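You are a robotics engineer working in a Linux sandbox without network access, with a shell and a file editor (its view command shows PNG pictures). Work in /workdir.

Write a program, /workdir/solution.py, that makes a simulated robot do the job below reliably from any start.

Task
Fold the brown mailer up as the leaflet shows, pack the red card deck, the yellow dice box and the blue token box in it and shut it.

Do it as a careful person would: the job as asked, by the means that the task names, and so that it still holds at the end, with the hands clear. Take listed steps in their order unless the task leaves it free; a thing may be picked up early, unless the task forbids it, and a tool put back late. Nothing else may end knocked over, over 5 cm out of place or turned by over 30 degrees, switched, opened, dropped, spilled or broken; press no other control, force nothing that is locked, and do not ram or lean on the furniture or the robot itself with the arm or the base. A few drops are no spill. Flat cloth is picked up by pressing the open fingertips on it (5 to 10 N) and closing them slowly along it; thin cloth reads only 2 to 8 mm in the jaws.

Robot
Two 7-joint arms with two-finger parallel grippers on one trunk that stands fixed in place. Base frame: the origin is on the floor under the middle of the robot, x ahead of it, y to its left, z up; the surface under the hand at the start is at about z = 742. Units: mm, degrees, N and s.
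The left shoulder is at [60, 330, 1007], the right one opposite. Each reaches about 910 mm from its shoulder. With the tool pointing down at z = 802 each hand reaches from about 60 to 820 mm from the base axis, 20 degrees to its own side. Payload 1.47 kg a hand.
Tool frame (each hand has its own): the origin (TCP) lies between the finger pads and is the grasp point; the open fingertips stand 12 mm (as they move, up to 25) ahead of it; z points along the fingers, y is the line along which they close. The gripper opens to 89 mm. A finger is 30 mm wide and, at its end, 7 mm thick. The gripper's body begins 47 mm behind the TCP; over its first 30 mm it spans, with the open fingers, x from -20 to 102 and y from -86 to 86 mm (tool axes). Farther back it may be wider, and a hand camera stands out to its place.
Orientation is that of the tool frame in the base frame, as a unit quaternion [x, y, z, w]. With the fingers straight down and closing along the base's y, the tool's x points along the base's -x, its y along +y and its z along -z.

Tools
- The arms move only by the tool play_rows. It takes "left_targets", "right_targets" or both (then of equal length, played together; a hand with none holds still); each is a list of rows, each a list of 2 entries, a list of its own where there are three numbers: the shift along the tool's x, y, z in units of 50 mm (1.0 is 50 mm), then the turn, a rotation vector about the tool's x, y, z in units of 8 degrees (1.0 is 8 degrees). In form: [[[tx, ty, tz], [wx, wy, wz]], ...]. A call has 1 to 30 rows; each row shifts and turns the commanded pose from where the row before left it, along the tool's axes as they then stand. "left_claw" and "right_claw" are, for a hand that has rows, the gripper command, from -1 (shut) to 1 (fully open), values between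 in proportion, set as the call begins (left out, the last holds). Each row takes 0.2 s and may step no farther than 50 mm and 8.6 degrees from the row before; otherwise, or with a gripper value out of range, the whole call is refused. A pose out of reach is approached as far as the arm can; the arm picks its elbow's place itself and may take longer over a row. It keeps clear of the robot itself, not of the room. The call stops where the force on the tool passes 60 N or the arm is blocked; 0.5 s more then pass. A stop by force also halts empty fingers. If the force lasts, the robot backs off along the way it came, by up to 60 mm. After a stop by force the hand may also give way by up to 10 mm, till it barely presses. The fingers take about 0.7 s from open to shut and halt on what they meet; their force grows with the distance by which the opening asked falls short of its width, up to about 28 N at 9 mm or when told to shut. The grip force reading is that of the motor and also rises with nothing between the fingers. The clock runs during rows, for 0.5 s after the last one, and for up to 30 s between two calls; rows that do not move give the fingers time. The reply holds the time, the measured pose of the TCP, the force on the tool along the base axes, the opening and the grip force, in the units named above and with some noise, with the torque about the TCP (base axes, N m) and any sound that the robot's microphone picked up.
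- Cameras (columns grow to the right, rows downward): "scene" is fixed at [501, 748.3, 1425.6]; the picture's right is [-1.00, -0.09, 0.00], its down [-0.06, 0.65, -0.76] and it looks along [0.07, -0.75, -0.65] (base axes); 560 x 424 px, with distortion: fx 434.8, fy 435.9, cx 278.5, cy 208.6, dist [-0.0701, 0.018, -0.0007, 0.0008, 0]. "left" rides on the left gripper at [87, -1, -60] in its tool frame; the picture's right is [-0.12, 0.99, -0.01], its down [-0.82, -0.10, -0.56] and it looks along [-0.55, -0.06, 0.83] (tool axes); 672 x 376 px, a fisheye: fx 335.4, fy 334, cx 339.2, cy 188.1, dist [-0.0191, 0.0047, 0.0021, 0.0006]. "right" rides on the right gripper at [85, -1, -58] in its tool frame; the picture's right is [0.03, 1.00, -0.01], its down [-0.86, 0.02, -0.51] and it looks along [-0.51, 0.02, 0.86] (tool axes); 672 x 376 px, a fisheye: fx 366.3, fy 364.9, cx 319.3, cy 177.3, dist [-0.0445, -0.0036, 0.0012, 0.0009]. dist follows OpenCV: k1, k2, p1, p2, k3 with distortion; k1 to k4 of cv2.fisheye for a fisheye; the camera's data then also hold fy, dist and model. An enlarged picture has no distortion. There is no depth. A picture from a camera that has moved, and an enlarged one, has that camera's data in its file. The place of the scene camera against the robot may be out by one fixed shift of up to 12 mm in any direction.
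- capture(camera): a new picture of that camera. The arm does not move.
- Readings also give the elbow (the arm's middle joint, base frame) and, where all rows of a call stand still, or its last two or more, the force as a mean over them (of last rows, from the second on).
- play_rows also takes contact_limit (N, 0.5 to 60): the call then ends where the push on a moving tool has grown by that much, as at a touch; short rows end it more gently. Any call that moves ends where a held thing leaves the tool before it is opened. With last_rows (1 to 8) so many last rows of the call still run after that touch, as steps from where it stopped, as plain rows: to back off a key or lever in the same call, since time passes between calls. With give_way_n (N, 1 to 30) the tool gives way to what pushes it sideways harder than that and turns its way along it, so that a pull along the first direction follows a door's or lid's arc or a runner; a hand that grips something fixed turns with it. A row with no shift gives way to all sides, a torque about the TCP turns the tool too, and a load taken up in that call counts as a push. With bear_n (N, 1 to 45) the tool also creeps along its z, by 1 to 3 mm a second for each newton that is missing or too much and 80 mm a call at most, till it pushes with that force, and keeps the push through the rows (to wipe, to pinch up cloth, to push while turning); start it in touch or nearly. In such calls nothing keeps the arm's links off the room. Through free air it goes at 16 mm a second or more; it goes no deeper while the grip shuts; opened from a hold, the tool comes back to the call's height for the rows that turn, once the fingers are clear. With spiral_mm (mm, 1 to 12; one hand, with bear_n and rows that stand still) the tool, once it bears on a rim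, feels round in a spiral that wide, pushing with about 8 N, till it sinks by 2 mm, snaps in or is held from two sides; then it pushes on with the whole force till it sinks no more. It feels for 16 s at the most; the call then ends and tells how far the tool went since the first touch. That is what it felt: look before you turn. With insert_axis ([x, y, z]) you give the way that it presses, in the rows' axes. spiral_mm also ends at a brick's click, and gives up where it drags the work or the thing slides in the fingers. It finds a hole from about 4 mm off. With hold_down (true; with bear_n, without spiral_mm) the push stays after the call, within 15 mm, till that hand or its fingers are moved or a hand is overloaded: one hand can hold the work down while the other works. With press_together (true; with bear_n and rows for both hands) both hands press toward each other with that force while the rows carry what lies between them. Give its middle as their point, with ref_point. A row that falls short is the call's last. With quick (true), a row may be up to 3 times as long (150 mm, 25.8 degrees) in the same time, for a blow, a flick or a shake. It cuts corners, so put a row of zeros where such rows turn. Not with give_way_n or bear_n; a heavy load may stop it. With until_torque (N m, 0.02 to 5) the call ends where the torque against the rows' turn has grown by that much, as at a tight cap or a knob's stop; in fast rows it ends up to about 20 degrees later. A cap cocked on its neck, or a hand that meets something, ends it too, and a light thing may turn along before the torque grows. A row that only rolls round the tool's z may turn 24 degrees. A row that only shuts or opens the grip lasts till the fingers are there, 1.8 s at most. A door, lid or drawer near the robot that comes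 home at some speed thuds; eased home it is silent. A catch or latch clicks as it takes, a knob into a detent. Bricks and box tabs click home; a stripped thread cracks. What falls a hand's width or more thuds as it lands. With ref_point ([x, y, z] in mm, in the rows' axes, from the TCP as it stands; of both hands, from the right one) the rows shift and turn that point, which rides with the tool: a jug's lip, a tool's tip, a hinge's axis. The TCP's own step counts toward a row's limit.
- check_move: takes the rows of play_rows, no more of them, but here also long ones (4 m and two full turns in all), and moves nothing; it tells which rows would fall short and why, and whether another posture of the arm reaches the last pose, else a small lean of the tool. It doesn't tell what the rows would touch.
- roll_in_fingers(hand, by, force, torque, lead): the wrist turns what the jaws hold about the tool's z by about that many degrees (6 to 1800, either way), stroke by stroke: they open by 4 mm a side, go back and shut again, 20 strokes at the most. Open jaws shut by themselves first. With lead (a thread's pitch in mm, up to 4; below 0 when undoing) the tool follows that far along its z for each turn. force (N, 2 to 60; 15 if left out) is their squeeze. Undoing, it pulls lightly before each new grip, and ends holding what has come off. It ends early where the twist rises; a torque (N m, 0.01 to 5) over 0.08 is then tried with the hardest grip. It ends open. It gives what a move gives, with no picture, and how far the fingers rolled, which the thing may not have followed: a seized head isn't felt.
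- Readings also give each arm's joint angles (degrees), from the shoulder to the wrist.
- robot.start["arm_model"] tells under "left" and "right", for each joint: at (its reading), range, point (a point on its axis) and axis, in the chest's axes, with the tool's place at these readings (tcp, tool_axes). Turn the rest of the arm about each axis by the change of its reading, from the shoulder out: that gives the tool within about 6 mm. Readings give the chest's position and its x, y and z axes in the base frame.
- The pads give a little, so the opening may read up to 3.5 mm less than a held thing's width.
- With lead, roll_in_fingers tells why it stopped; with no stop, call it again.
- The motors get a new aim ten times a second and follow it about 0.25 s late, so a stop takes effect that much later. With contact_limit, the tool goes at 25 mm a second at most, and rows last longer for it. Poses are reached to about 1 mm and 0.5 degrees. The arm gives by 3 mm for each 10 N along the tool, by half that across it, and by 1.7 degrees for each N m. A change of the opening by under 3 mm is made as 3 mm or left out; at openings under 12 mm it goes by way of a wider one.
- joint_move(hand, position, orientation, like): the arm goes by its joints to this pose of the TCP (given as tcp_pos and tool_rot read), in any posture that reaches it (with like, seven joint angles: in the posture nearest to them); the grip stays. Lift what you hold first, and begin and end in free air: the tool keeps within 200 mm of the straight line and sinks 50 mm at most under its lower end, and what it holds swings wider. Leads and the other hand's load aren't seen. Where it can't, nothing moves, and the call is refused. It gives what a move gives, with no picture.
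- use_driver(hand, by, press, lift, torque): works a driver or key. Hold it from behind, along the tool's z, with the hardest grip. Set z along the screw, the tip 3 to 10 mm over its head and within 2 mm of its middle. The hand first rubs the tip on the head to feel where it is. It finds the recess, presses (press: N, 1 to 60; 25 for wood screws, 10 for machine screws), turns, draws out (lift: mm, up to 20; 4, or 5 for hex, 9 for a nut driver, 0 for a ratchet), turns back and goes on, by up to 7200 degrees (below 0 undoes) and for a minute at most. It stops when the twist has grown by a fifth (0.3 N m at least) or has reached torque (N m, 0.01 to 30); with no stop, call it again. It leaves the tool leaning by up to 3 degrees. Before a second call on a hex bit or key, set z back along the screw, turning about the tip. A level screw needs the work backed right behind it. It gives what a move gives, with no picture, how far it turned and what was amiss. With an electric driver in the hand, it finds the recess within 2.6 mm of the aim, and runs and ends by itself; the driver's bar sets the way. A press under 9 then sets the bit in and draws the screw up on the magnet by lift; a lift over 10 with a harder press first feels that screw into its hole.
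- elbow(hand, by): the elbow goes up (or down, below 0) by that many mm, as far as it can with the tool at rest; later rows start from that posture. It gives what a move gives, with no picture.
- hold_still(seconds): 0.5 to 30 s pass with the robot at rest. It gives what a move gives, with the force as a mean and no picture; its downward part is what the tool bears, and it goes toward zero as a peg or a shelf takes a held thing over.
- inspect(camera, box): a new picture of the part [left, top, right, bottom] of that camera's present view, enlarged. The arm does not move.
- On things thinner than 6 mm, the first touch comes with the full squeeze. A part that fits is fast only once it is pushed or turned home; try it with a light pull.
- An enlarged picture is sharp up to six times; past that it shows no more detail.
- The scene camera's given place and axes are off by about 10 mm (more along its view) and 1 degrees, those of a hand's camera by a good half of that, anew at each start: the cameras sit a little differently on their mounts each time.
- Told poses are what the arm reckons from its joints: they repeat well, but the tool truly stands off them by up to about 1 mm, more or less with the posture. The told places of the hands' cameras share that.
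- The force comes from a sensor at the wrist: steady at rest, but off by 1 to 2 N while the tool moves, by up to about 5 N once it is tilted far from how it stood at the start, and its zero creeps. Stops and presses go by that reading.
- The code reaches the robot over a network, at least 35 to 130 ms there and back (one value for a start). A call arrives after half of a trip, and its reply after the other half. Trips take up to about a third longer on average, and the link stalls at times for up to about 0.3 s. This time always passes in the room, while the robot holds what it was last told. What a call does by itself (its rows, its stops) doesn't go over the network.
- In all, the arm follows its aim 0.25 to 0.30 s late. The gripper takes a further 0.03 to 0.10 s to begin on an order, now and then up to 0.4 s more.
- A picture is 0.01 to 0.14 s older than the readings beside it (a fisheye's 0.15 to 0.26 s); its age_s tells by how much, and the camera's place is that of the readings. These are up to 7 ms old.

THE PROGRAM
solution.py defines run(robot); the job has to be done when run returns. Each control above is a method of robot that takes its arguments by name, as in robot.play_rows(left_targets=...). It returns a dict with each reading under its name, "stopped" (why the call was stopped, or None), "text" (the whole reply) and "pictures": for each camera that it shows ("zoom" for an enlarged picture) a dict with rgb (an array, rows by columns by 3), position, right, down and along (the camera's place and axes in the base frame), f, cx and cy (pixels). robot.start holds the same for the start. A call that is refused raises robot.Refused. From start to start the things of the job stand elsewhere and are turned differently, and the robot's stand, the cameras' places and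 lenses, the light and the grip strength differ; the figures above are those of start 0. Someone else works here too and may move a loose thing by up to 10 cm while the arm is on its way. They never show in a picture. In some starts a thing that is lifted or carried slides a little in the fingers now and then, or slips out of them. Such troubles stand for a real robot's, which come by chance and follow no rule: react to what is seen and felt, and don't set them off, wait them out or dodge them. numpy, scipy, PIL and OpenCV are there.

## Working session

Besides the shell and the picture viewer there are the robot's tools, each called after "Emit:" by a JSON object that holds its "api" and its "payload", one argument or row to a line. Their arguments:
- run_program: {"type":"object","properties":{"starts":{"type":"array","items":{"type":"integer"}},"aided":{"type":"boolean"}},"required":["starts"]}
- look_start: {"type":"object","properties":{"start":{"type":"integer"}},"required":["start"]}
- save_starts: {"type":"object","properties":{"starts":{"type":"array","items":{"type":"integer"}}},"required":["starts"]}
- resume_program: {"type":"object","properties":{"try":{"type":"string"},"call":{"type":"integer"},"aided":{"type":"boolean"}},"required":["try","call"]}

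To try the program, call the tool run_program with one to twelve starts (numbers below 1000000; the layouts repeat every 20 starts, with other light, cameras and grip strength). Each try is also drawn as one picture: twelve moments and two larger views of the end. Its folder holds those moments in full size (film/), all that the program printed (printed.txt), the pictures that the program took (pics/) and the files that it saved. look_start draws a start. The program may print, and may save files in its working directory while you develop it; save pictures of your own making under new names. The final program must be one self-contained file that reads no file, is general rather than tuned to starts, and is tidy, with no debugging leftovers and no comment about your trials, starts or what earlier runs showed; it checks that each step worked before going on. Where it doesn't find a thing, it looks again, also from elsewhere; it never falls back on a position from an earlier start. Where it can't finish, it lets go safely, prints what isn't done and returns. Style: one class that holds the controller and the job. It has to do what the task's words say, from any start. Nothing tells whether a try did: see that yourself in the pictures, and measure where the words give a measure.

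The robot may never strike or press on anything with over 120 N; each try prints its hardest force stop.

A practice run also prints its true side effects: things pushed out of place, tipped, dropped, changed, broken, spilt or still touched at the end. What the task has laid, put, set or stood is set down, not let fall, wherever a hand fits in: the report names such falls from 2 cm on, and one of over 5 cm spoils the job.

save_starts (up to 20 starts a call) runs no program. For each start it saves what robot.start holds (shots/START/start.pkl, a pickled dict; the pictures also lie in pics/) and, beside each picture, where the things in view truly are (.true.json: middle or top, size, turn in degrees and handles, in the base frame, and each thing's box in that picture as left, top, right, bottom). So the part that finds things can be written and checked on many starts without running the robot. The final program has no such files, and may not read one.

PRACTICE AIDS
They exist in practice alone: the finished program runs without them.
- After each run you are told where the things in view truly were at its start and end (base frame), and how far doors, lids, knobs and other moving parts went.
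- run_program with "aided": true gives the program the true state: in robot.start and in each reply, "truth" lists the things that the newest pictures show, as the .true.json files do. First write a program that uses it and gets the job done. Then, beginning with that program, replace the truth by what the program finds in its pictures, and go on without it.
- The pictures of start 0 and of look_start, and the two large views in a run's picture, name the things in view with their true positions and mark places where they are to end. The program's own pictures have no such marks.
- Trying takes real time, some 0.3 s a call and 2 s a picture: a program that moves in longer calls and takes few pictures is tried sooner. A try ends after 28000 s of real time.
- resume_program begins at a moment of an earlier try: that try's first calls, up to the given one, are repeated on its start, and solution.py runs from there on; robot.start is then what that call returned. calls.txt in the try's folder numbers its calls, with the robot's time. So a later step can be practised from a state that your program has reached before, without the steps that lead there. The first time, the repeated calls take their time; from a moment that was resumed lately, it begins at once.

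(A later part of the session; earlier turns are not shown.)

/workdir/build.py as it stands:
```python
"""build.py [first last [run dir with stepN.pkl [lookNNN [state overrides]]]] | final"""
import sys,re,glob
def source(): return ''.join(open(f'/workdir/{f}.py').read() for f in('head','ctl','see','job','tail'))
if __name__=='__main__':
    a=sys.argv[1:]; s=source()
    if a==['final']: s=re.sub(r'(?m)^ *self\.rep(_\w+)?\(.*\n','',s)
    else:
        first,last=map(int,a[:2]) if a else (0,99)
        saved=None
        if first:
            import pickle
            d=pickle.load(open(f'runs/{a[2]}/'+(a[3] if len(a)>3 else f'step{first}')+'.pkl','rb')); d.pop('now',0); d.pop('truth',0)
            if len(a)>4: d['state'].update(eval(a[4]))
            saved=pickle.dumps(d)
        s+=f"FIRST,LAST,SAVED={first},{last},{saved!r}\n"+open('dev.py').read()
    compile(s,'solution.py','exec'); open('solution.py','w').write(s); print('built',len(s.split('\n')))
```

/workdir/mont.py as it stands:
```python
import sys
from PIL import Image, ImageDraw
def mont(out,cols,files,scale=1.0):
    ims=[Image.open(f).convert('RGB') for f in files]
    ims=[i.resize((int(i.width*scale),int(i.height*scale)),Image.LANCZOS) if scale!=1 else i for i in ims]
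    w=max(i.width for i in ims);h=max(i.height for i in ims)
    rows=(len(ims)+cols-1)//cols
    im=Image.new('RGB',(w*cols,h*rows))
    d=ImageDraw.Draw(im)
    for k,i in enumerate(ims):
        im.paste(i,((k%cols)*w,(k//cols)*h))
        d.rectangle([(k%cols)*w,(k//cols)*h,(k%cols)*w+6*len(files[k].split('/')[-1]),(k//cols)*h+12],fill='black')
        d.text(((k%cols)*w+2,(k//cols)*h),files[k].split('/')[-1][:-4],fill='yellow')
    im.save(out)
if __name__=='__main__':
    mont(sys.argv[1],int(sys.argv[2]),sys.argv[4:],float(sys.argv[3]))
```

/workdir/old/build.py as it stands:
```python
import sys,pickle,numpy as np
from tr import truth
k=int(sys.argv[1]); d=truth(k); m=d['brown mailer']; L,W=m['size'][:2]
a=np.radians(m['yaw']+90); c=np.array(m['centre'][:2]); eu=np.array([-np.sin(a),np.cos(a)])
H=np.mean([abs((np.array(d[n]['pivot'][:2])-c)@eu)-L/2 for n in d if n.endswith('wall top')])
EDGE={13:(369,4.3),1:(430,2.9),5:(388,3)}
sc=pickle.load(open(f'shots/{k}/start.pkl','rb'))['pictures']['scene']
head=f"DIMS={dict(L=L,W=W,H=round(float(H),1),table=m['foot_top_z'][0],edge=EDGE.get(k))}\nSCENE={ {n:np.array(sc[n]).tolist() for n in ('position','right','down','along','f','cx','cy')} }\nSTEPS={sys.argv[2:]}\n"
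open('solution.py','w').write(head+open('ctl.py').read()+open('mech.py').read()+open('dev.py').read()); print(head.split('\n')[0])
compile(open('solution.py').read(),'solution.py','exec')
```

```bash
cd /workdir && sed -n 400,800p job.py; python3 build.py
```

```text
        self.pin(RIGHT, 15, -(self.L / 2 + 2 * self.H - 25), lean(RIGHT, X, out=15))
        self.go({LEFT: [self.lid_arc(LEFT, a) for a in span(35, 128, 7)]}, still=2)
        self.rep('128', LEFT)
        self.go({LEFT: self.back_arc(LEFT, 112)}, step=20)
        self.overfold(LEFT, self.back_arc, 118, newtons)
        self.go({LEFT: [self.back_arc(LEFT, a) for a in span(151, 112, 8)]})
        self.go({LEFT: [self.lid_arc(LEFT, a) for a in span(115, 75, 8)]}, step=25)
        self.state.update({'back wall': 86, 'left back ear': -35, 'right back ear': -35})
        self.move({LEFT: self.shifted(LEFT, V(0, 110, 50)), RIGHT: self.shifted(RIGHT, V(-20, -20, 130))})
        self.rest(LEFT, RIGHT)
        self.look('back wall', 'left back ear', 'right back ear', other={'back wall': 24, 'left back ear': 0, 'right back ear': 0})

    def long_wall(self, name, fold, upright):
        """Fold the front or the back wall, harder each time, till it stays up."""
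        for newtons in (32, 42, 45):
            if self.angle(name) < upright:
                self.make_room()
                fold(newtons)
        if self.angle(name) < upright - 10:
            raise RuntimeError(f'the {name} does not stand')

    # ---- the ears and the side walls

    def ear_arc(self, hand, end, a):
        """The fingers pushing an ear, which stands at this angle; the camera stays outside the lid's wing."""
        R = turn(Z, hand * end * np.interp(a, [60, 140], [0, 8])) @ lean(hand, -hand * Y, out=72 if end > 0 else 52)
        along, normal = hand * cos(a) * Y - end * sin(a) * X, end * cos(a) * X + hand * sin(a) * Y
        edge = V(end * self.W / 2 + 5.5 * (end > 0), hand * (self.L / 2 - 3.3), 27) + 0.45 * self.W * along
        if a < 0:  # bent backwards, it is drawn round by its free edge
            return edge + V(end * 9, -hand * 16, 0), R
        return edge - 16 * along + stand_off(normal, R) * normal, R

    def ear(self, hand, end):
        """Push an ear in far enough for it to spring back to a right angle."""
        arc = [self.ear_arc(hand, end, a) for a in span(-60, 157, 9)]
        p, R = arc[0]
        way = (V(45, hand * 25, 200), V(30, hand * 10, 30), 4 * X) if end > 0 else (V(0, hand * 20, 130), V(-8, 0, 70), -8 * X)
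        self.approach(hand, [(p + by, R) for by in way], 0, arc[::8], 15)
        self.go({hand: arc})
        self.wait(5)
        self.rep('far', hand)
        self.state[f'{NAME[hand]} {END[end]} ear'] = 88
        self.go({hand: [self.ear_arc(hand, end, a) for a in span(157, 70, 15)]})
        self.move({hand: [(V(-20, hand * (self.L / 2 + 45), z), R) for z in (50, 145)]})

    def ears(self, hand):
        names = {end: f'{NAME[hand]} {END[end]} ear' for end in (1, -1)}
        for _ in range(3):
            self.bring(-hand, self.ear_place(hand))
            for end, name in names.items():
                if self.angle(name) < 76:
                    self.ear(hand, end)
            self.rest(hand)
            self.look(*names.values())
            if min(map(self.angle, names.values())) >= 76:
                return
        raise RuntimeError(f'the {NAME[hand]} ears do not stay folded')

    def side_arc(self, hand, a):
        """The fingers under the side wall's free edge, with the wall at this angle."""
        roll = np.interp(a, [35, 80], [50, 0])
        R = lean(hand, -cos(roll) * X - hand * sin(roll) * Y, out=np.interp(a, [35, 85], [45, 0]))
        up = np.interp(a, [30, 45], [20, 0])
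        r = 2 * self.H - 14 + up
        p = V(-5, hand * (self.L / 2 + r * cos(a) + 1.5 * sin(a)), 1.5 + r * sin(a) - 1.5 * cos(a))
        return p + up * R[:, 2] + hand * (7 * cos(roll) + 12 * sin(roll)) * np.cross(X, R[:, 2]), R

    def raise_side(self, hand):
        """Lift the mailer to get a finger under the side wall, and break its crease."""
        p, R = self.side_arc(hand, 14)
        held = self.pose(-hand)
        self.travel(hand, (p + V(0, hand * 20, 110), R), [(p + hand * 30 * Y, R), self.side_arc(hand, 85)])
        self.move({hand: [(p + V(0, hand * 30, 60), R), (p + hand * 30 * Y, R)], -hand: self.shifted(-hand, 55 * Z)},
                  {hand: 0}, step=25)
        self.move({hand: (p, R)})
        self.move({-hand: held}, step=12)
        self.rep('down', hand, -hand)
        self.go({hand: [self.side_arc(hand, a) for a in span(18, 85, 6)]}, still=2)
        self.rep('85', hand)
        self.go({hand: [self.side_arc(hand, a) for a in span(85, 38, 8)]})
        self.state[f'{NAME[hand]} outer wall'] = 44
        self.move({hand: [self.shifted(hand, V(0, hand * 30, 25)), self.shifted(hand, V(0, hand * 25, 90))]})

    def wing_grip(self, hand):
        """The pose for pinching the lid's spread wing from the side."""
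        R = turn(Y, -self.lid()) @ turn(Z, hand * self.angle(f'{NAME[hand]} lid wing'))
        hinge = V(self.W / 2 + self.H * cos(self.angle('back wall')), hand * (self.L / 2 - 11.5), self.H + 1.5)
        return hinge + R @ V(0, hand * 28, 0.55 * self.W), R @ lean(hand, -hand * Y, out=68)

    def square(self, hand):
        """By the wing, set the back wall upright, so that its ear sits low, and the wing out of the side wall's way."""
        wing = f'{NAME[hand]} lid wing'
        p, R = self.wing_grip(hand)
        self.approach(hand, [(p + V(-10, hand * 85, 70), R), (p + V(0, hand * 55, 15), R), (p, R)], 60, swivel=20)
        self.state.update({'back wall': 92, 'lid': -4, wing: -5})
        p, R = self.wing_grip(hand)
        self.go({hand: (p, R)}, {hand: 16}, step=10, still=2)
        self.go({hand: (p, R)}, {hand: 0}, still=5)
        self.rep('squared', hand)
        self.grip(hand, 24)
        self.state.update({'back wall': 90, 'lid': -1, wing: -1})
        self.move({hand: [(p + V(0, hand * 50, 15), R), (p + V(0, hand * 65, 40), R), (p + V(-30, hand * 75, 90), R)]})
        self.rep('left', hand)

    def roll_arc(self, hand, b, opening, fallen=0.0):
        """The open fingers astride the side wall, the inner one having turned the inner wall by this angle."""
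        r, top = self.H - np.interp(b, [0, 90, 130, 155], [13, 17, 17, 14]), min(0.85 * b, 99)
        inboard = 6.7 * sin(top) + r * sin(b) - 1.5 * cos(b)
        z = self.H + 6.7 * cos(top) + r * cos(b) + 1.5 * sin(b) - setback(opening)
        R = turn(X, -hand * fallen)
        return V(-5, hand * self.L / 2, 1.5) + R @ V(0, hand * (opening / 2 - inboard), z), R @ aim(-Z, -X)

    def straddle(self, hand):
        """Stand the side wall up and get the fingers astride it, with the inner wall turned over the ears."""
        outer, top, inner = (self.angle(f'{NAME[hand]} {part}') for part in SIDE)
        wide = self.H - 1
        last = self.roll_arc(hand, 155, 30)
        if top + inner > 45:  # it has been rolled before and has sprung open
            arc = [self.roll_arc(hand, 108, wide, fallen) for fallen in span(90 - outer, 0, 8)]
            p, R = arc[0]
            self.approach(hand, [(p + V(0, hand * 40, 130), R), (p - 40 * R[:, 2], R)], wide, [arc[0], last], 45)
        else:
            p, R = self.side_arc(hand, 38)
            self.approach(hand, [(p + V(0, hand * 25, 90), R), (p + hand * 35 * Y, R)], 0, [self.side_arc(hand, 85), last])
            self.go({hand: [self.side_arc(hand, a) for a in span(38, 85, 8)]})
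            self.move({hand: self.roll_arc(hand, -25, wide)}, {hand: wide})
            arc = [self.roll_arc(hand, b, wide) for b in span(-10, 108, 9)]
        self.go({hand: arc})
        self.rep('astride', hand)

    def pinch_home(self, hand):
        """Turn the inner wall down and pinch it against the outer one. True if the jaws close on the three layers."""
        for b in (118, 130, 142, 154):
            opening = (self.H - 16) * sin(b) + 13
            self.go({hand: self.roll_arc(hand, b, opening)}, {hand: opening}, still=1)
        self.rep('b154', hand)
        for opening, outward in ((22, -8), (0, -3), (0, 6), (0, 11), (0, 15)):  # a pull outward helps the tabs along
            self.go({hand: (V(-5, hand * (self.L / 2 + outward), self.H - 47), aim(-Z, -X))}, {hand: opening}, step=8, still=3)
            self.rep(f'o{opening} {outward}', hand)
            if self.read(hand, 'opening') < 11.5 or self.read(hand, 'opening') > 34:
                break
        self.go({hand: (V(-5, hand * (self.L / 2 - 3), self.H - 47), aim(-Z, -X))}, step=8, still=2)
        return self.read(hand, 'opening') < 12

    def roll(self, hand):
        """Roll the inner wall over the ears and press its tabs into their slots."""
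        self.straddle(hand)
        for _ in range(3):
            if self.pinch_home(hand):
                break
        self.grip(hand, 30)
        self.move({hand: self.shifted(hand, 70 * Z)})
        self.rep('off', hand)
        self.grip(hand, 0)
        self.move({hand: (V(-2, hand * (self.L / 2 - 6), self.H + 8), aim(-Z, -X))})
        self.bear(hand, 15)
        self.wait(2)
        self.rep('seated', hand)
        self.state.update({f'{NAME[hand]} {part}': 90 for part in SIDE})
        self.move({hand: self.shifted(hand, V(-30, hand * 10, 70))})

    def side_wall(self, hand):
        parts = [f'{NAME[hand]} {part}' for part in SIDE]
        for _ in range(4):
            self.bring(-hand, self.side_place(hand))
            in_the_way = self.angle('back wall') > 85  # the wing is, as the side wall comes up
            if in_the_way:
                self.square(hand)
            if self.angle(parts[0]) < 25:
                self.raise_side(hand)
            if not in_the_way:
                self.square(hand)
            self.look(parts[0], 'back wall')
            if self.holds(-hand) and self.angle(parts[0]) >= 25 and self.angle('back wall') > 85:
                self.roll(hand)
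                self.rest(hand)
                self.look(*parts, other=dict(zip(parts, (51, 55, 50))))
                if self.angle(parts[0]) > 80:
                    self.locked += [*parts, 'front wall', 'back wall', f'{NAME[hand]} front ear', f'{NAME[hand]} back ear']
                    self.state.update(dict.fromkeys(self.locked[1:], 90))
                    return
        raise RuntimeError(f'the {NAME[hand]} side wall does not lock')

    # ---- packing

    def pack(self, name):
        """Lay one thing on the stack in the middle of the mailer."""
        for _ in range(6):
            self.make_room()
            if not self.stands_at(self.pack_place()):
                self.set_down()
            elif name not in self.packed:
                hand = LEFT if self.state[name, 'y'] > 0 else RIGHT
                if self.take(hand, name):
                    self.lay_in(hand, name)
                self.move({hand: (self.above(hand, self.tip(hand)), self.pose(hand)[1])}, {hand: 0})
                self.rest(hand)
            if name in self.packed:
                return
        raise RuntimeError(f'the {name} could not be packed')

    def take(self, hand, name):
        """Grip a thing by its long sides. True if it is in the fingers."""
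        def path(camera):
            p, along = self.item(name)
            p, R = p + (5 - setback(self.state[name, 'W'])) * Z, aim(-Z, along * np.sign(along @ camera)) @ turn(Y, -pitch)
            return [(self.above(hand, p), R), (p + 85 * Z, R), (p, R), *self.carry_path(hand, p, R)]

        away = self.from_shoulder(hand, self.item(name)[0])
        pitch = np.interp(np.linalg.norm(away), [640, 690], [6, 0])  # keeps the wrist off the upright lid
        for _ in range(2):
            way = max((path(turn(Z, -hand * a) @ away) for a in (45, 80)), key=lambda poses: self.plan(hand, poses)[0])
            self.approach(hand, way[:2], 89, way[2:])
            if not self.still_there(hand, name):
                return False
            p, R = path(way[0][1][:, 0])[2]
            if R[:, 0] @ way[0][1][:, 0] > cos(20):
                break
            self.move({hand: way[0]})
        width = self.state[name, 'W']
        self.move({hand: [(p + 80 * Z, R), (p + 25 * Z, R)]}, {hand: width + 24})
        if self.go({hand: (p, R)}, step=6, contact_limit=6):
            self.go({hand: (p, R)}, {hand: width - 8}, still=3)
            self.rep('grasp', hand)
            if self.grips(hand, name):
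                return True
            self.grip(hand, width + 20)
        self.move({hand: self.shifted(hand, 50 * Z)})
        return False

    def carry_path(self, hand, p, R):
        """From a grasp low over the table to the mailer's side, and over the side wall."""
        side, low, high = hand * self.L / 2, p[2] + 28, p[2] + self.H + 10
        half = unit(R[:, 0] - X - hand * Y)  # the camera passes on the inner side
        way = ((*p[:2], low, R[:, 0]), (p[0], hand * max(self.L / 2 + 170, abs(p[1])), low, R[:, 0]),
               (-25, side + hand * 170, low, half), (-25, side + hand * 90, low, half - X),
               (-25, side + hand * 45, high, half - 2 * X), (-20, 0, high, -X), (0, 0, high, -X))
        return [(V(x, y, z), aim(-Z, camera) @ aim(-Z, R[:, 0]).T @ R) for x, y, z, camera in way]

    def grips(self, hand, name):
        return -6 < self.read(hand, 'opening') - self.state[name, 'W'] < 5

    def lower(self, hand, name, z):
        """Let the thing, gripped at height z, down onto the stack, against the back wall. True if it got there."""
        tcp, R = self.read(hand, 'tcp_pos'), self.pose(hand)[1]
        self.state.update(zip([(name, n) for n in (*PLACE, 'floor')], (*tcp[:2], self.state['turn'], self.tip(hand)[2] - z)))
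        share = self.fit([self.capture(NAME[hand])], {(name, 'x'): 8, (name, 'y'): 2, (name, 'floor'): 2}, (30, 20, 10, 5), name)
        self.rep_items(name, share)
        slid = np.clip(self.item(name)[0][0] - self.tip(hand)[0], -15, 15) if share > 0.1 else 0.0
        z += 3 + sum(self.state[n, 'H'] for n in self.packed)
        x = self.W / 2 - max(1 + self.state[name, 'L'] / 2, 47)
        entered = self.go({hand: [(V(-slid, 0, h), R) for h in (self.tip(hand)[2], z + 9)]}, step=5, contact_limit=5)
        if not entered and self.tip(hand)[2] > z + 16:
            self.rep('caught', hand)
            return False
        self.go({hand: (V(x - slid, 0, self.tip(hand)[2] + 1), R)}, step=5)
        self.go({hand: (V(x - slid, 0, z - 12), R)}, step=4, contact_limit=5)
        self.rep('set', hand)
        return self.grips(hand, name)

    def lay_in(self, hand, name):
        """Carry the gripped thing into the mailer; if it cannot be set down there, it goes back to where it lay."""
        p, R = self.pose(hand)
        path, before = self.carry_path(hand, p, R), self.state
        self.carrying = True
        over = self.go({hand: path}, still=2)
        for _ in range(3):
            if not over or not self.grips(hand, name) or self.moved():
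                break
            if self.lower(hand, name, p[2]):
                self.packed.append(name)
                break
            over = self.go({hand: path[-1]}, step=15, still=2)
        if name not in self.packed and self.grips(hand, name):
            self.state = before
            if over:
                self.go({hand: path[::-1]})
            self.go({hand: self.shifted(hand, (p[2] - 2 - self.tip(hand)[2]) * Z)}, step=5, contact_limit=5)
        self.carrying = False
        self.grip(hand, self.state[name, 'W'] + 8)
        self.move({hand: self.shifted(hand, (self.H + 15) * Z)})

    # ---- the lid

    def lid(self):
        """How far the lid leans forward from upright."""
        return self.angle('back wall') + self.angle('lid') - 90

    def wing_arc(self, hand, b, opening):
        """The open fingers astride the upright lid's edge, the near one having turned the wing by this angle."""
        r, R = 41, turn(Y, -self.lid())
        hinge = V(self.W / 2 + self.H * cos(self.angle('back wall')), 0, self.H + 1.5)
        x = -r * sin(b) + 1.5 * cos(b) + opening / 2
        y = self.L / 2 - 11.5 + r * cos(b) + 1.5 * sin(b) - setback(opening) + 2
        return hinge + R @ V(x, hand * y, 0.47 * self.W), R @ lean(hand, -hand * Y, out=68)

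    def wing(self, hand):
        name = f'{NAME[hand]} lid wing'
        for _ in range(3):
            if self.angle(name) > 80:
                return
            self.bring(-hand, self.side_place(hand))
            p, R = self.wing_arc(hand, -35, 54)
            self.approach(hand, [(p + V(-10, hand * 65, 70), R), (p + hand * 45 * Y, R), (p, R)], 54,
                          [self.wing_arc(hand, 162, 16)], 20)
            self.go({hand: [self.wing_arc(hand, b, 54) for b in span(-20, 115, 10)]}, still=2)
            self.rep('b115', hand)
            for b, opening in ((132, 36), (148, 26), (162, 16)):
                self.go({hand: self.wing_arc(hand, b, opening)}, {hand: opening}, still=1)
            self.wait(5)
            self.rep('b162', hand)
            p, R = self.wing_arc(hand, 80, 54)
            self.go({hand: [self.wing_arc(hand, b, 54) for b in (135, 120, 100)] + [(p, R)]}, {hand: 54})
            self.state[name] = 94
            self.move({hand: (p + hand * 50 * Y, R)})
            self.move({hand: (p + V(0, hand * 80, 70), R)}, {hand: 0})
            self.rest(hand)
            self.look(name)
        raise RuntimeError(f'the {name} does not stay folded')

    def steady(self, hand):
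        """Bear on the top of the side wall, clear of the wing."""
        R = lean(hand, X, out=52)
        p = V(-5, hand * (self.L / 2 - 6), self.H + 9)
        self.approach(hand, [(p + V(-20, hand * 70, 90), R), (p + V(-10, hand * 40, 30), R), (p + 5 * Z, R)], 0)
        self.bear(hand, 22)
        self.rep('steady', hand)
        if self.moved():
            raise RuntimeError('the mailer is not where it was to be held')

    def flap_pose(self, lid, flap):
        """The left hand holding the tuck flap by its side edge, at these angles of lid and flap."""
        along = turn(Y, -lid - flap) @ Z
        p = V(self.W / 2, self.L / 2 - 31, self.H + 1.5) + (self.W - 4.5) * turn(Y, -lid) @ Z + 22 * along
        return p, aim(-Y, -along)

    def crease_flap(self):
        p, R = self.flap_pose(self.lid(), self.angle('tuck flap'))
        self.approach(LEFT, [(p + V(0, 90, 40), R), (p + 60 * Y, R), (p, R)], 60, [self.flap_pose(40, 82)], 50)
        self.go({LEFT: (p, R)}, {LEFT: 0}, still=3)
        self.rep('pinched', LEFT)
        self.go({LEFT: [self.flap_pose(*angles) for angles in ((5, 20), (10, 40), (15, 55), (20, 70), (30, 78), (40, 82))]})
        self.wait(4)
        self.rep('creased', LEFT, RIGHT)
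        self.go({LEFT: [self.flap_pose(*angles) for angles in ((34, 70), (28, 58), (22, 47))]}, still=1)
        self.grip(LEFT, 20)
        self.state.update({'lid': 112 - self.angle('back wall'), 'tuck flap': 47})
        self.move({LEFT: self.shifted(LEFT, 45 * Y)})
        self.rep('out', LEFT)

    def roof_pose(self, lid, flap):
        """The left hand's open fingers astride the flap's crease: one pushes the flap, the other follows the lid."""
        up, along = turn(Y, -lid) @ Z, turn(Y, -lid - flap) @ Z
        ridge = V(self.W / 2, self.L / 2 - 45, self.H + 1.5) + (self.W - 4.5) * up
        front = ridge + 38 * along + 1.5 * np.cross(Y, along)
        gap = (ridge - front) @ np.cross(Y, up) + 3.5
        across = (gap * np.cross(Y, up) - np.sqrt(STRIDE ** 2 - gap ** 2) * up) / STRIDE
        R = aim(-Y, np.cross(across, Y))
        return front + across * STRIDE / 2 + 15 * R[:, 0], R

    def shut_arc(self, a):
        """The left hand's rear finger on the lid, which stands at this angle."""
        up = turn(Y, -a) @ Z
        rear = V(self.W / 2, self.L / 2 - 45, self.H + 1.5) + (self.W - 48) * up + 1.5 * np.cross(Y, up)
        return rear + V(-STRIDE / 2, 0, 15), aim(-Y, Z)

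    def tuck(self):
        """Bend the flap under, lead it in behind the front wall and press the lid home."""
        apex = 2 * np.degrees(np.arcsin((self.H - 6) / 2 / (self.W - 4.5)))
        entry = V(90 - apex, 90 + apex / 2)  # lid and flap as the flap's edge just passes the front wall
        start = V(self.lid(), self.angle('tuck flap') + 5)
        led = [entry + by for by in ((-20, -4), (-14, 5), (-8, 12), (-3, 12), (2, 11), (8, 7)) if entry[0] + by[0] > start[0]]
        path = [self.roof_pose(*angles) for angles in [*span(start, led[0], 10), *led[1:]]] if led else []
        path += [self.shut_arc(a) for a in span(max(start[0], entry[0] + 13), 87, 3)]
        p, R = path[0]
        self.approach(LEFT, [(p + 35 * R[:, 0] + 70 * Y, R), (p + 35 * R[:, 0], R)], STRIDE, path[::4], 50)
        self.go({LEFT: path}, still=2, step=6)
        self.rep('87', LEFT, RIGHT)
        self.bear(LEFT, 15)
        self.wait(4)
        self.rep('pressed', LEFT, RIGHT)
        self.state.update({'lid': 88, 'tuck flap': 90, 'left lid wing': 90, 'right lid wing': 90})
        self.move({LEFT: self.shifted(LEFT, 110 * Z), RIGHT: self.shifted(RIGHT, V(0, -30, 90))}, step=20)
        self.grip(LEFT, 0)
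        self.rest(LEFT, RIGHT)
        self.look('lid', 'tuck flap', other={'lid': 48, 'tuck flap': 62})

    def shut(self):
        if self.angle('tuck flap') < 35:
            self.set_down()
        for _ in range(3):
            self.steady(RIGHT)
            if self.angle('tuck flap') < 35:
                self.crease_flap()
            self.tuck()
            if self.lid() > 85:
                return
        raise RuntimeError('the lid does not stay shut')

built 1543
```

Emit:
{"api": "run_program", "payload": {
  "starts": [17,1],
  "aided": true
}}

```text
start 17: the program ran to its end; ended at 597 s after 422 calls; force stops 0; side effects: none; picture: runs/053_start17/film.png
truly, at the start (base frame, mm): brown mailer middle [566.0, 239.0, 732.0], turned -90.0 degrees; red card deck middle [739.0, 499.0, 739.0], turned 95.0 degrees; brown mailer inside top [570.0, 239.0, 734.0], turned -90.0 degrees; yellow dice box middle [832.0, 37.0, 739.0], turned -87.0 degrees; blue token box middle [657.0, -134.0, 739.0], turned 168.0 degrees; brown mailer left front ear middle [475.0, 364.0, 732.0], turned to -0.0 degrees (shut 90.0, open 0.0); brown mailer right inner wall middle [567.0, 17.0, 732.0], turned to 0.0 degrees (shut 90.0, open 0.0); brown mailer front wall middle [474.0, 239.0, 732.0], turned to -0.0 degrees (shut 90.0, open 0.0); brown mailer right wall top middle [566.0, 57.0, 732.0], turned to 0.0 degrees (shut 90.0, open 0.0); brown mailer right front ear middle [475.0, 113.0, 732.0], turned to -0.0 degrees (shut 90.0, open 0.0); brown mailer right outer wall middle [566.0, 97.0, 732.0], turned to -0.0 degrees (shut 90.0, open 0.0); brown mailer left outer wall middle [566.0, 380.0, 732.0], turned to -0.0 degrees (shut 90.0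, open 0.0); brown mailer left wall top middle [565.0, 421.0, 732.0], turned to 0.0 degrees (shut 90.0, open 0.0); brown mailer left inner wall middle [565.0, 461.0, 732.0], turned to 0.0 degrees (shut 90.0, open 0.0); brown mailer right back ear middle [657.0, 113.0, 732.0], turned to 0.0 degrees (shut 90.0, open 0.0); brown mailer left back ear middle [657.0, 365.0, 732.0], turned to 0.0 degrees (shut 90.0, open 0.0)
truly, at the end (base frame, mm): brown mailer middle [570.0, 109.0, 732.0], turned -90.0 degrees; red card deck middle [702.0, 492.0, 739.0], turned 95.0 degrees; brown mailer inside top [574.0, 109.0, 734.0], turned -90.0 degrees; yellow dice box middle [782.0, -54.0, 739.0], turned -87.0 degrees; blue token box middle [705.0, -165.0, 739.0], turned 169.0 degrees; brown mailer left lid wing middle [627.0, 230.0, 860.0], turned to -1.1 degrees (shut 90.0, open 0.0); brown mailer right lid wing middle [628.0, -11.0, 860.0], turned to -1.0 degrees (shut 90.0, open 0.0); brown mailer tuck flap middle [628.0, 110.0, 947.0], turned to 1.0 degrees (shut 90.0, open 0.0); brown mailer left wall top middle [570.0, 211.0, 806.0], turned to 86.3 degrees (shut 90.0, open 0.0); brown mailer right wall top middle [570.0, 8.0, 807.0], turned to 85.0 degrees (shut 90.0, open 0.0); brown mailer lid middle [627.0, 110.0, 860.0], turned to -1.1 degrees (shut 90.0, open 0.0); brown mailer left outer wall middle [570.0, 214.0, 769.0], turned to 89.6 degrees (shut 90.0, open 0.0); brown mailer right outer wall middle [571.0, 5.0, 769.0], turned to 89.6 degrees (shut 90.0, open 0.0); brown mailer left inner wall middle [570.0, 207.0, 770.0], turned to 93.2 degrees (shut 90.0, open 0.0); brown mailer right inner wall middle [570.0, 12.0, 770.0], turned to 94.4 degrees (shut 90.0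, open 0.0); brown mailer front wall middle [515.0, 109.0, 769.0], turned to 90.1 degrees (shut 90.0, open 0.0)
truly, parts that move: brown mailer left front ear turns from 90 (shut) to 0 (open) degrees: -0 at the start, -78.9 to 153.3 on the way, 89.5 at the end; brown mailer right inner wall turns from 90 (shut) to 0 (open) degrees: 0 at the start, 0 to 108.2 on the way, 94.4 at the end; brown mailer front wall turns from 90 (shut) to 0 (open) degrees: -0 at the start, -0 to 162 on the way, 90.1 at the end; brown mailer right wall top turns from 90 (shut) to 0 (open) degrees: 0 at the start, -0.2 to 98.5 on the way, 85 at the end; brown mailer right front ear turns from 90 (shut) to 0 (open) degrees: -0 at the start, -78.9 to 154.5 on the way, 89.5 at the end; brown mailer right outer wall turns from 90 (shut) to 0 (open) degrees: -0 at the start, -0 to 90.3 on the way, 89.6 at the end; brown mailer left outer wall turns from 90 (shut) to 0 (open) degrees: -0 at the start, -0 to 90.3 on the way, 89.6 at the end; brown mailer left wall top turns from 90 (shut) to 0 (open) degrees: 0 at the start, 0 to 98.4 on the way, 86.3 at the end
TROUBLE 8 packing the red card deck the yellow dice box was not found
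cpu 26

start 1: the program ran to its end; ended at 727 s after 505 calls; force stops 0; side effects: none; picture: runs/053_start1/film.png
truly, at the start (base frame, mm): brown mailer middle [529.0, -87.0, 732.0], turned -93.0 degrees; red card deck middle [639.0, 283.0, 739.0], turned 34.0 degrees; brown mailer inside top [533.0, -88.0, 733.0], turned -93.0 degrees; yellow dice box middle [715.0, -290.0, 738.0], turned -2.0 degrees; blue token box middle [616.0, -442.0, 738.0], turned -3.0 degrees; brown mailer left front ear middle [446.0, 36.0, 732.0], turned to -0.0 degrees (shut 90.0, open 0.0); brown mailer right inner wall middle [517.0, -300.0, 732.0], turned to 0.0 degrees (shut 90.0, open 0.0); brown mailer front wall middle [439.0, -82.0, 732.0], turned to -0.0 degrees (shut 90.0, open 0.0); brown mailer left outer wall middle [536.0, 46.0, 732.0], turned to -0.0 degrees (shut 90.0, open 0.0); brown mailer left wall top middle [539.0, 86.0, 732.0], turned to 0.0 degrees (shut 90.0, open 0.0); brown mailer right wall top middle [519.0, -261.0, 732.0], turned to 0.0 degrees (shut 90.0, open 0.0); brown mailer left inner wall middle [541.0, 125.0, 732.0], turned to 0.0 degrees (shut 90.0, open 0.0); brown mailer right front ear middle [433.0, -200.0, 732.0], turned to -0.0 degrees (shut 90.0, open 0.0); brown mailer right outer wall middle [521.0, -221.0, 732.0], turned to -0.0 degrees (shut 90.0, open 0.0); brown mailer left back ear middle [625.0, 26.0, 732.0], turned to 0.0 degrees (shut 90.0, open 0.0); brown mailer right back ear middle [612.0, -210.0, 732.0], turned to 0.0 degrees (shut 90.0, open 0.0)
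truly, at the end (base frame, mm): brown mailer left wall top middle [511.0, 25.0, 805.0], turned to 86.2 degrees (shut 90.0, open 0.0); brown mailer right wall top middle [509.0, -163.0, 805.0], turned to 87.6 degrees (shut 90.0, open 0.0); brown mailer left lid wing middle [511.0, 14.0, 778.0], turned to 95.0 degrees (shut 90.0, open 0.0); brown mailer right lid wing middle [509.0, -153.0, 778.0], turned to 94.7 degrees (shut 90.0, open 0.0); brown mailer right outer wall middle [509.0, -167.0, 769.0], turned to 89.6 degrees (shut 90.0, open 0.0); brown mailer left outer wall middle [511.0, 28.0, 769.0], turned to 89.6 degrees (shut 90.0, open 0.0); brown mailer left inner wall middle [511.0, 21.0, 769.0], turned to 93.2 degrees (shut 90.0, open 0.0); brown mailer right inner wall middle [509.0, -159.0, 769.0], turned to 91.8 degrees (shut 90.0, open 0.0); brown mailer lid middle [510.0, -69.0, 805.0], turned to 88.4 degrees (shut 90.0, open 0.0); brown mailer tuck flap middle [458.0, -69.0, 773.0], turned to 91.2 degrees (shut 90.0, open 0.0); brown mailer front wall middle [455.0, -69.0, 768.0], turned to 89.2 degrees (shut 90.0, open 0.0); brown mailer back wall middle [563.0, -70.0, 769.0], turned to 91.0 degrees (shut 90.0, open 0.0)
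truly, parts that move: brown mailer left front ear turns from 90 (shut) to 0 (open) degrees: -0 at the start, -78.9 to 155.4 on the way, 89.5 at the end; brown mailer right inner wall turns from 90 (shut) to 0 (open) degrees: 0 at the start, 0 to 109.7 on the way, 91.8 at the end; brown mailer front wall turns from 90 (shut) to 0 (open) degrees: -0 at the start, -0 to 161.9 on the way, 89.2 at the end; brown mailer left outer wall turns from 90 (shut) to 0 (open) degrees: -0 at the start, -0.1 to 90.4 on the way, 89.6 at the end; brown mailer left wall top turns from 90 (shut) to 0 (open) degrees: 0 at the start, 0 to 98.6 on the way, 86.2 at the end; brown mailer right wall top turns from 90 (shut) to 0 (open) degrees: 0 at the start, -0.2 to 98.6 on the way, 87.6 at the end; brown mailer left inner wall turns from 90 (shut) to 0 (open) degrees: 0 at the start, 0 to 110.1 on the way, 93.2 at the end; brown mailer right front ear turns from 90 (shut) to 0 (open) degrees: -0 at the start, -78.9 to 153.6 on the way, 89.5 at the end
cpu 25
```

```bash
cd /workdir && tail -25 runs/053_start17/log.txt | cut -c1-250; ls runs/053_start17/pics | tail -14; echo; sed -n '/== 8/,/== 11/p' runs/053_start1/log.txt | cut -c1-220
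```

```text
    ~~~~~~~~~~~~~~~^^
  File "solution.py", line 786, in find_items
    raise RuntimeError(f'the {missing[0]} was not found')
RuntimeError: the yellow dice box was not found

[397 575s] RETRY l:[-89.4 209.8 319.4] f[-0.1 -0.1 -0.4] o0 r:[ -89.7 -210.5  320.1] f[-0.1 -0.5  0.1] o20 LIW=93 LWT=86 RIW=94 RWT=85 M=[-1.  -0.9  1.3] -0 t0
[-101.4   29.3  119.6  109.7  -25.1   86.2 -142.6] [ -53.    24.2   97.4   97.9  -24.    85.6 -119. ]
[401 576s] LOOK 0.98 [571.  109.8   0.1] err[1.  0.8 0.1] LWT=90(86) LIW=90(93) RWT=90(85) RIW=90(94)
[405 578s] LOOK 0.98 [571.  109.9   0.1] err[1.  0.9 0.1] LWT=90(86) LIW=90(93) RWT=90(85) RIW=90(94)
[418] items 0.00 red err[ 0.8  1.2 -0.  -4.  -1.4] yel err[-18.7  13.7 -64.2  -6.6  -2.1] blu err[ 0.4 -0.1 -1.6 -1.   0.2]
Traceback (most recent call last):
  File "solution.py", line 1222, in pack
    self.make_room()
    ~~~~~~~~~~~~~~^^
  File "solution.py", line 835, in make_room
    self.find_items()
    ~~~~~~~~~~~~~~~^^
  File "solution.py", line 786, in find_items
    raise RuntimeError(f'the {missing[0]} was not found')
RuntimeError: the yellow dice box was not found

[418 595s] RETRY l:[-89.7 210.  319.9] f[-0.2 -0.4 -0.4] o0 r:[ -89.9 -210.4  319.9] f[ 0.2 -0.5  0.3] o20 LIW=93 LWT=86 RIW=94 RWT=85 M=[-1.  -0.9  1.3] -0 t0
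[-101.3   29.4  119.5  109.7  -25.2   86.3 -142.8] [ -52.9   24.1   97.3   98.   -23.9   85.6 -118.9]
[418 595s] TROUBLE the yellow dice box was not found l:[-89.7 210.  319.9] f[-0.2 -0.4 -0.4] o0 r:[ -89.9 -210.4  319.9] f[ 0.2 -0.5  0.3] o20 LIW=93 LWT=86 RIW=94 RWT=85 M=[-1.  -0.9  1.3] -0 t0
[-101.3   29.4  119.5  109.7  -25.2   86.3 -142.8] [ -52.9   24.1   97.3   98.   -23.9   85.6 -118.9]
450_scene.json
450_scene.png
453_left.json
453_left.png
457_right.json
457_right.png
461_left.json
461_left.png
464_left.json
464_left.png
465_right.json
465_right.png
466_zoom.json
466_zoom.png

== 8 packing the red card deck after call 316
[320 462s] LOOK 0.99 [509.2 -69.3   0.4] err[ 0.2 -0.3  0.4] LWT=90(86) LIW=90(93)
[321] items 0.00 red err[ 0.8 -0.5  0.3 -0.7 -0.4] yel err[  0.   -1.6 -13.4  -0.   -2.6] blu err[ 1.1 -0.7  6.1 -2.8 -1.6]
[325] items 1.00 red err[ 0.1 -0.6  0.3 -1.3 -0.1]
[328 476s] grasp l:[131.8 351.2   0.8] f[-1.   0.4  0.3] o62 LIW=93 LWT=86 RIW=92 RWT=88 M=[-0.2  0.3  1.8] -0 t0
[334 485s] LOOK 0.89 [509.4 -68.9   0.2] err[0.4 0.1 0.2] LWT=90(86) LIW=90(93)
[335] items 0.84 red err[-0.4  0.4 -0.8 -1.3 -0.1]
   # 338 ['stopped in row 5 (left hand): the force on the tool changed by as much as was asked; the commanded p']
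[338 492s] set l:[ 5.6 -0.6  3.9] f[-0.9  0.1  1.2] o62 LIW=93 LWT=86 RIW=92 RWT=88 M=[ 2.6 -0.1  1.8] 1 t0
== 9 packing the yellow dice box after call 342
[346 500s] LOOK 0.98 [512.4 -69.8   0.7] err[ 0.4 -0.8 -0.3] LWT=90(86) LIW=90(93)
[347] items 0.00 yel err[  0.3   0.3 -14.9   0.   -1.9] blu err[-6.5  2.  55.6  0.   1.1]
[351] items 1.00 yel err[ 1.  -1.   0.1 -2.3 -1.1]
[354 513s] grasp r:[ 201.2 -224.3    5.3] f[-0.3  0.1  0.3] o35 LWT=86 RIW=92 RWT=88 M=[-0.4  0.8  1.8] 0 t0
[360 521s] LOOK 1.00 [512.4 -69.7   0.7] err[ 0.4 -0.7 -0.3] LWT=90(86) LIW=90(93)
[361] items 0.40 yel err[-0.7  0.1 -0.3 -2.3 -1.1]
   # 364 ['stopped in row 5 (right hand): the force on the tool changed by as much as was asked; the commanded ']
[364 527s] set r:[ 7.7  0.1 25. ] f[-0.3 -0.4  0.6] o35 LIW=93 LWT=86 L=-2 RIW=92 RWT=88 M=[-0.3  0.7  1.8] 0 t0
== 10 packing the blue token box after call 368
[372 535s] LOOK 0.98 [512.7 -69.7   0.7] err[ 0.7 -0.7 -0.3] LWT=90(86) LIW=90(93)
[373] items 0.00 blu err[-6.2  2.1 55.8  0.3  1.3]
[377] items 1.00 blu err[ 0.3 -0.   0.3 -2.2 -1.2]
[382] items 1.00 blu err[ 0.8 -0.5  0.3 -1.6 -1. ]
[385 553s] grasp r:[  98.8 -373.6    3.3] f[-0.4 -0.1  0.3] o47 LWT=86 RIW=92 RWT=88 M=[-0.7  0.7  1.8] 0 t0
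[390 561s] LOOK 1.00 [512.7 -69.7   0.7] err[ 0.7 -0.7 -0.3] LWT=90(86) LIW=90(93)
[391] items 0.24 blu err[-1.  -0.1 -0.3 -1.6 -1. ]
   # 394 ['stopped in row 5 (right hand): the force on the tool changed by as much as was asked; the commanded ']
[394 566s] set r:[ 9.   0.9 37.2] f[-0.3  0.7  0.1] o47 LIW=93 LWT=86 RIW=92 RWT=88 M=[ -1.  -26.3   1.8] -2 t0
== 11 folding the right wing after call 398
```

View /workdir/runs/053_start17/film.png

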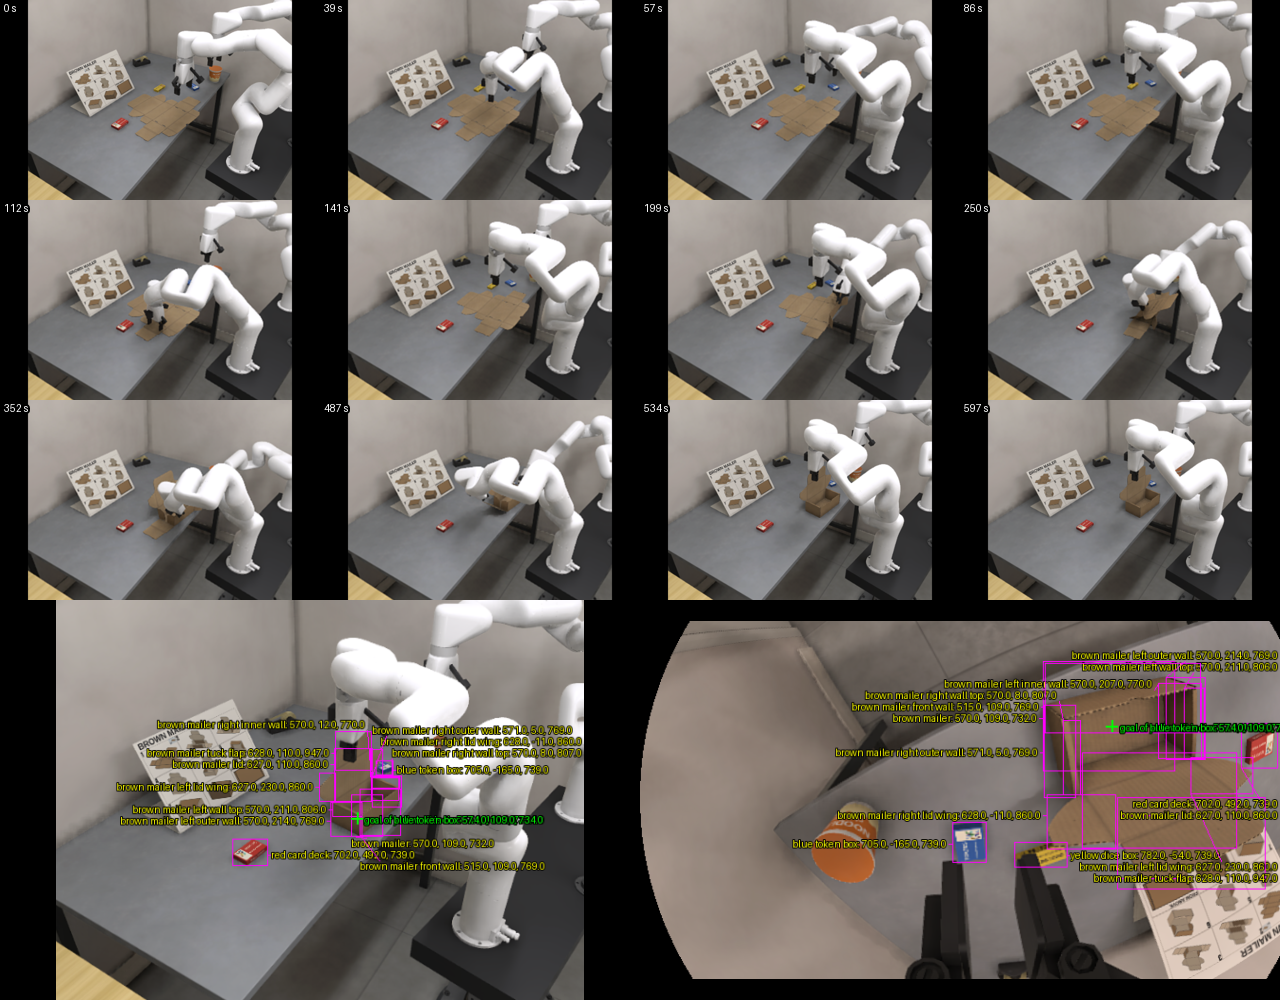

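```bash
cd /workdir && cat ld.py; python3 mont.py m.png 2 1 runs/053_start17/pics/453_left.png runs/053_start17/pics/457_right.png runs/053_start17/pics/461_left.png runs/053_start17/pics/465_right.png; grep -n "slide\|items" runs/053_start17/log.txt | cut -c1-200 | head -20
```

```text
import pickle,glob,json,build,time,sys
from PIL import Image
exec(build.source())
np.set_printoptions(precision=1,suppress=True,linewidth=200)
SH=lambda n:''.join(w[0] for w in n.split()).upper()
def pic(f):
    d=json.load(open(f[:-3]+'json')); d={k:np.array(v) if isinstance(v,list) else v for k,v in d.items()}; d['rgb']=np.array(Image.open(f).convert('RGB')); return d
def load(run,n,off=0,state_from=None):
    d=pickle.load(open(f'runs/{run}/look{n:03d}.pkl','rb')); s=Job.__new__(Job); s.__dict__.update(d); s.rep_look=lambda *a:0
    if state_from: s.state=pickle.load(open(f'runs/{run}/look{state_from:03d}.pkl','rb'))['state']
    calls=[int(l.split()[0]) for l in open(f'runs/{run}/calls.txt') if 'capture' in l or 'inspect' in l]
    fs=[f for f in sorted(glob.glob(f'runs/{run}/pics/*.png')) if '/000_' not in f]; m=dict(zip(calls[::-1],fs[::-1])); views=[]
    for c in range(n+off-2,n+off+1):
        kind=m[c].split('_')[-1][:-4]; views.append(s.view('scene' if kind=='zoom' else kind,{kind:pic(m[c])}))
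    return s,views
def show(s,share):
    F=s.truth; m=F.get('brown mailer')
    print(f"{share:.2f} {s.place()}",f"err{s.place()-V(*m['centre'][:2],m['yaw']+90)} t{m['tilt']}" if m else '',*[f"{SH(n)}={s.angle(n):.0f}"+(f"({F[n]['now']:.0f})" if n in F else '') for n in blank(1,1,1) if n in F and abs(F[n]['now']-s.angle(n))>4 or n=='base' and s.angle(n)])
7:[34] items 0.00 red err[ 0.9 -1.1  0.2 -2.3 -1.4] yel err[ 0.9 -1.   1.2 -2.1 -1.1] blu err[ 0.6 -0.2 -1.3 -0.7 -2.7]
8:[34 51s] slide blue token box to [ 705.  -165.   730.7]  M=[-0.7  0.1  1.3] -0 t0
9:[38] items 1.00 blu err[ 1.1  0.5  0.3 -0.2 -0.5]
13:[48] items 0.00 red err[ 0.9 -1.1  0.1 -2.4 -1.3] yel err[ 1.  -0.9  1.3 -2.  -1.1] blu err[-0.2 -1.1 -1.8 -0.7 -2.8]
14:[48 67s] slide yellow dice box to [785.  -55.  730.7]  M=[-0.7  0.   1.3] -0 t0
15:[52] items 1.00 yel err[ 2.8  0.2  0.3 -2.3 -4.6]
19:[62] items 0.00 red err[ 1.  -0.3  0.2 -2.7 -1.2] yel err[ 1.5 -1.2  0.2 -4.1 -1.5] blu err[-0.  -1.  -1.9 -0.8 -2.9]
20:[62 86s] slide red card deck to [700.  490.  730.7]  M=[-0.8  0.   1.3] -0 t0
21:[66] items 1.00 red err[-0.3 -0.8  0.1 -0.9 -1. ]
25:[76] items 0.00 red err[ 0.5  1.  -0.1 -2.4 -1.4] yel err[ 1.2 -1.1  0.1 -4.1 -1.6] blu err[-0.2 -1.2 -1.9 -1.  -2.6]
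41:[135] items 0.00 red err[ 1.2  0.4  0.  -2.5 -1.2] yel err[ 1.1 -0.1  0.5 -2.  -1.2] blu err[ 0.5 -0.6 -0.7 -0.7 -0.8]
106:[376] items 0.00 red err[ 0.6  1.3 -0.1 -4.1 -1.5] yel err[-15.2  12.8 -63.3  -7.1  -2.1] blu err[ 0.3 -0.2 -1.8 -1.2  0.2]
112:    self.find_items()
114:  File "solution.py", line 786, in find_items
122:[397] items 0.00 red err[ 0.9  1.3  0.  -4.  -1.5] yel err[-15.2  12.8 -63.3  -7.1  -2.1] blu err[ 0.1  0.  -1.5 -1.5  0.5]
128:    self.find_items()
130:  File "solution.py", line 786, in find_items
138:[418] items 0.00 red err[ 0.8  1.2 -0.  -4.  -1.4] yel err[-18.7  13.7 -64.2  -6.6  -2.1] blu err[ 0.4 -0.1 -1.6 -1.   0.2]
144:    self.find_items()
146:  File "solution.py", line 786, in find_items
```

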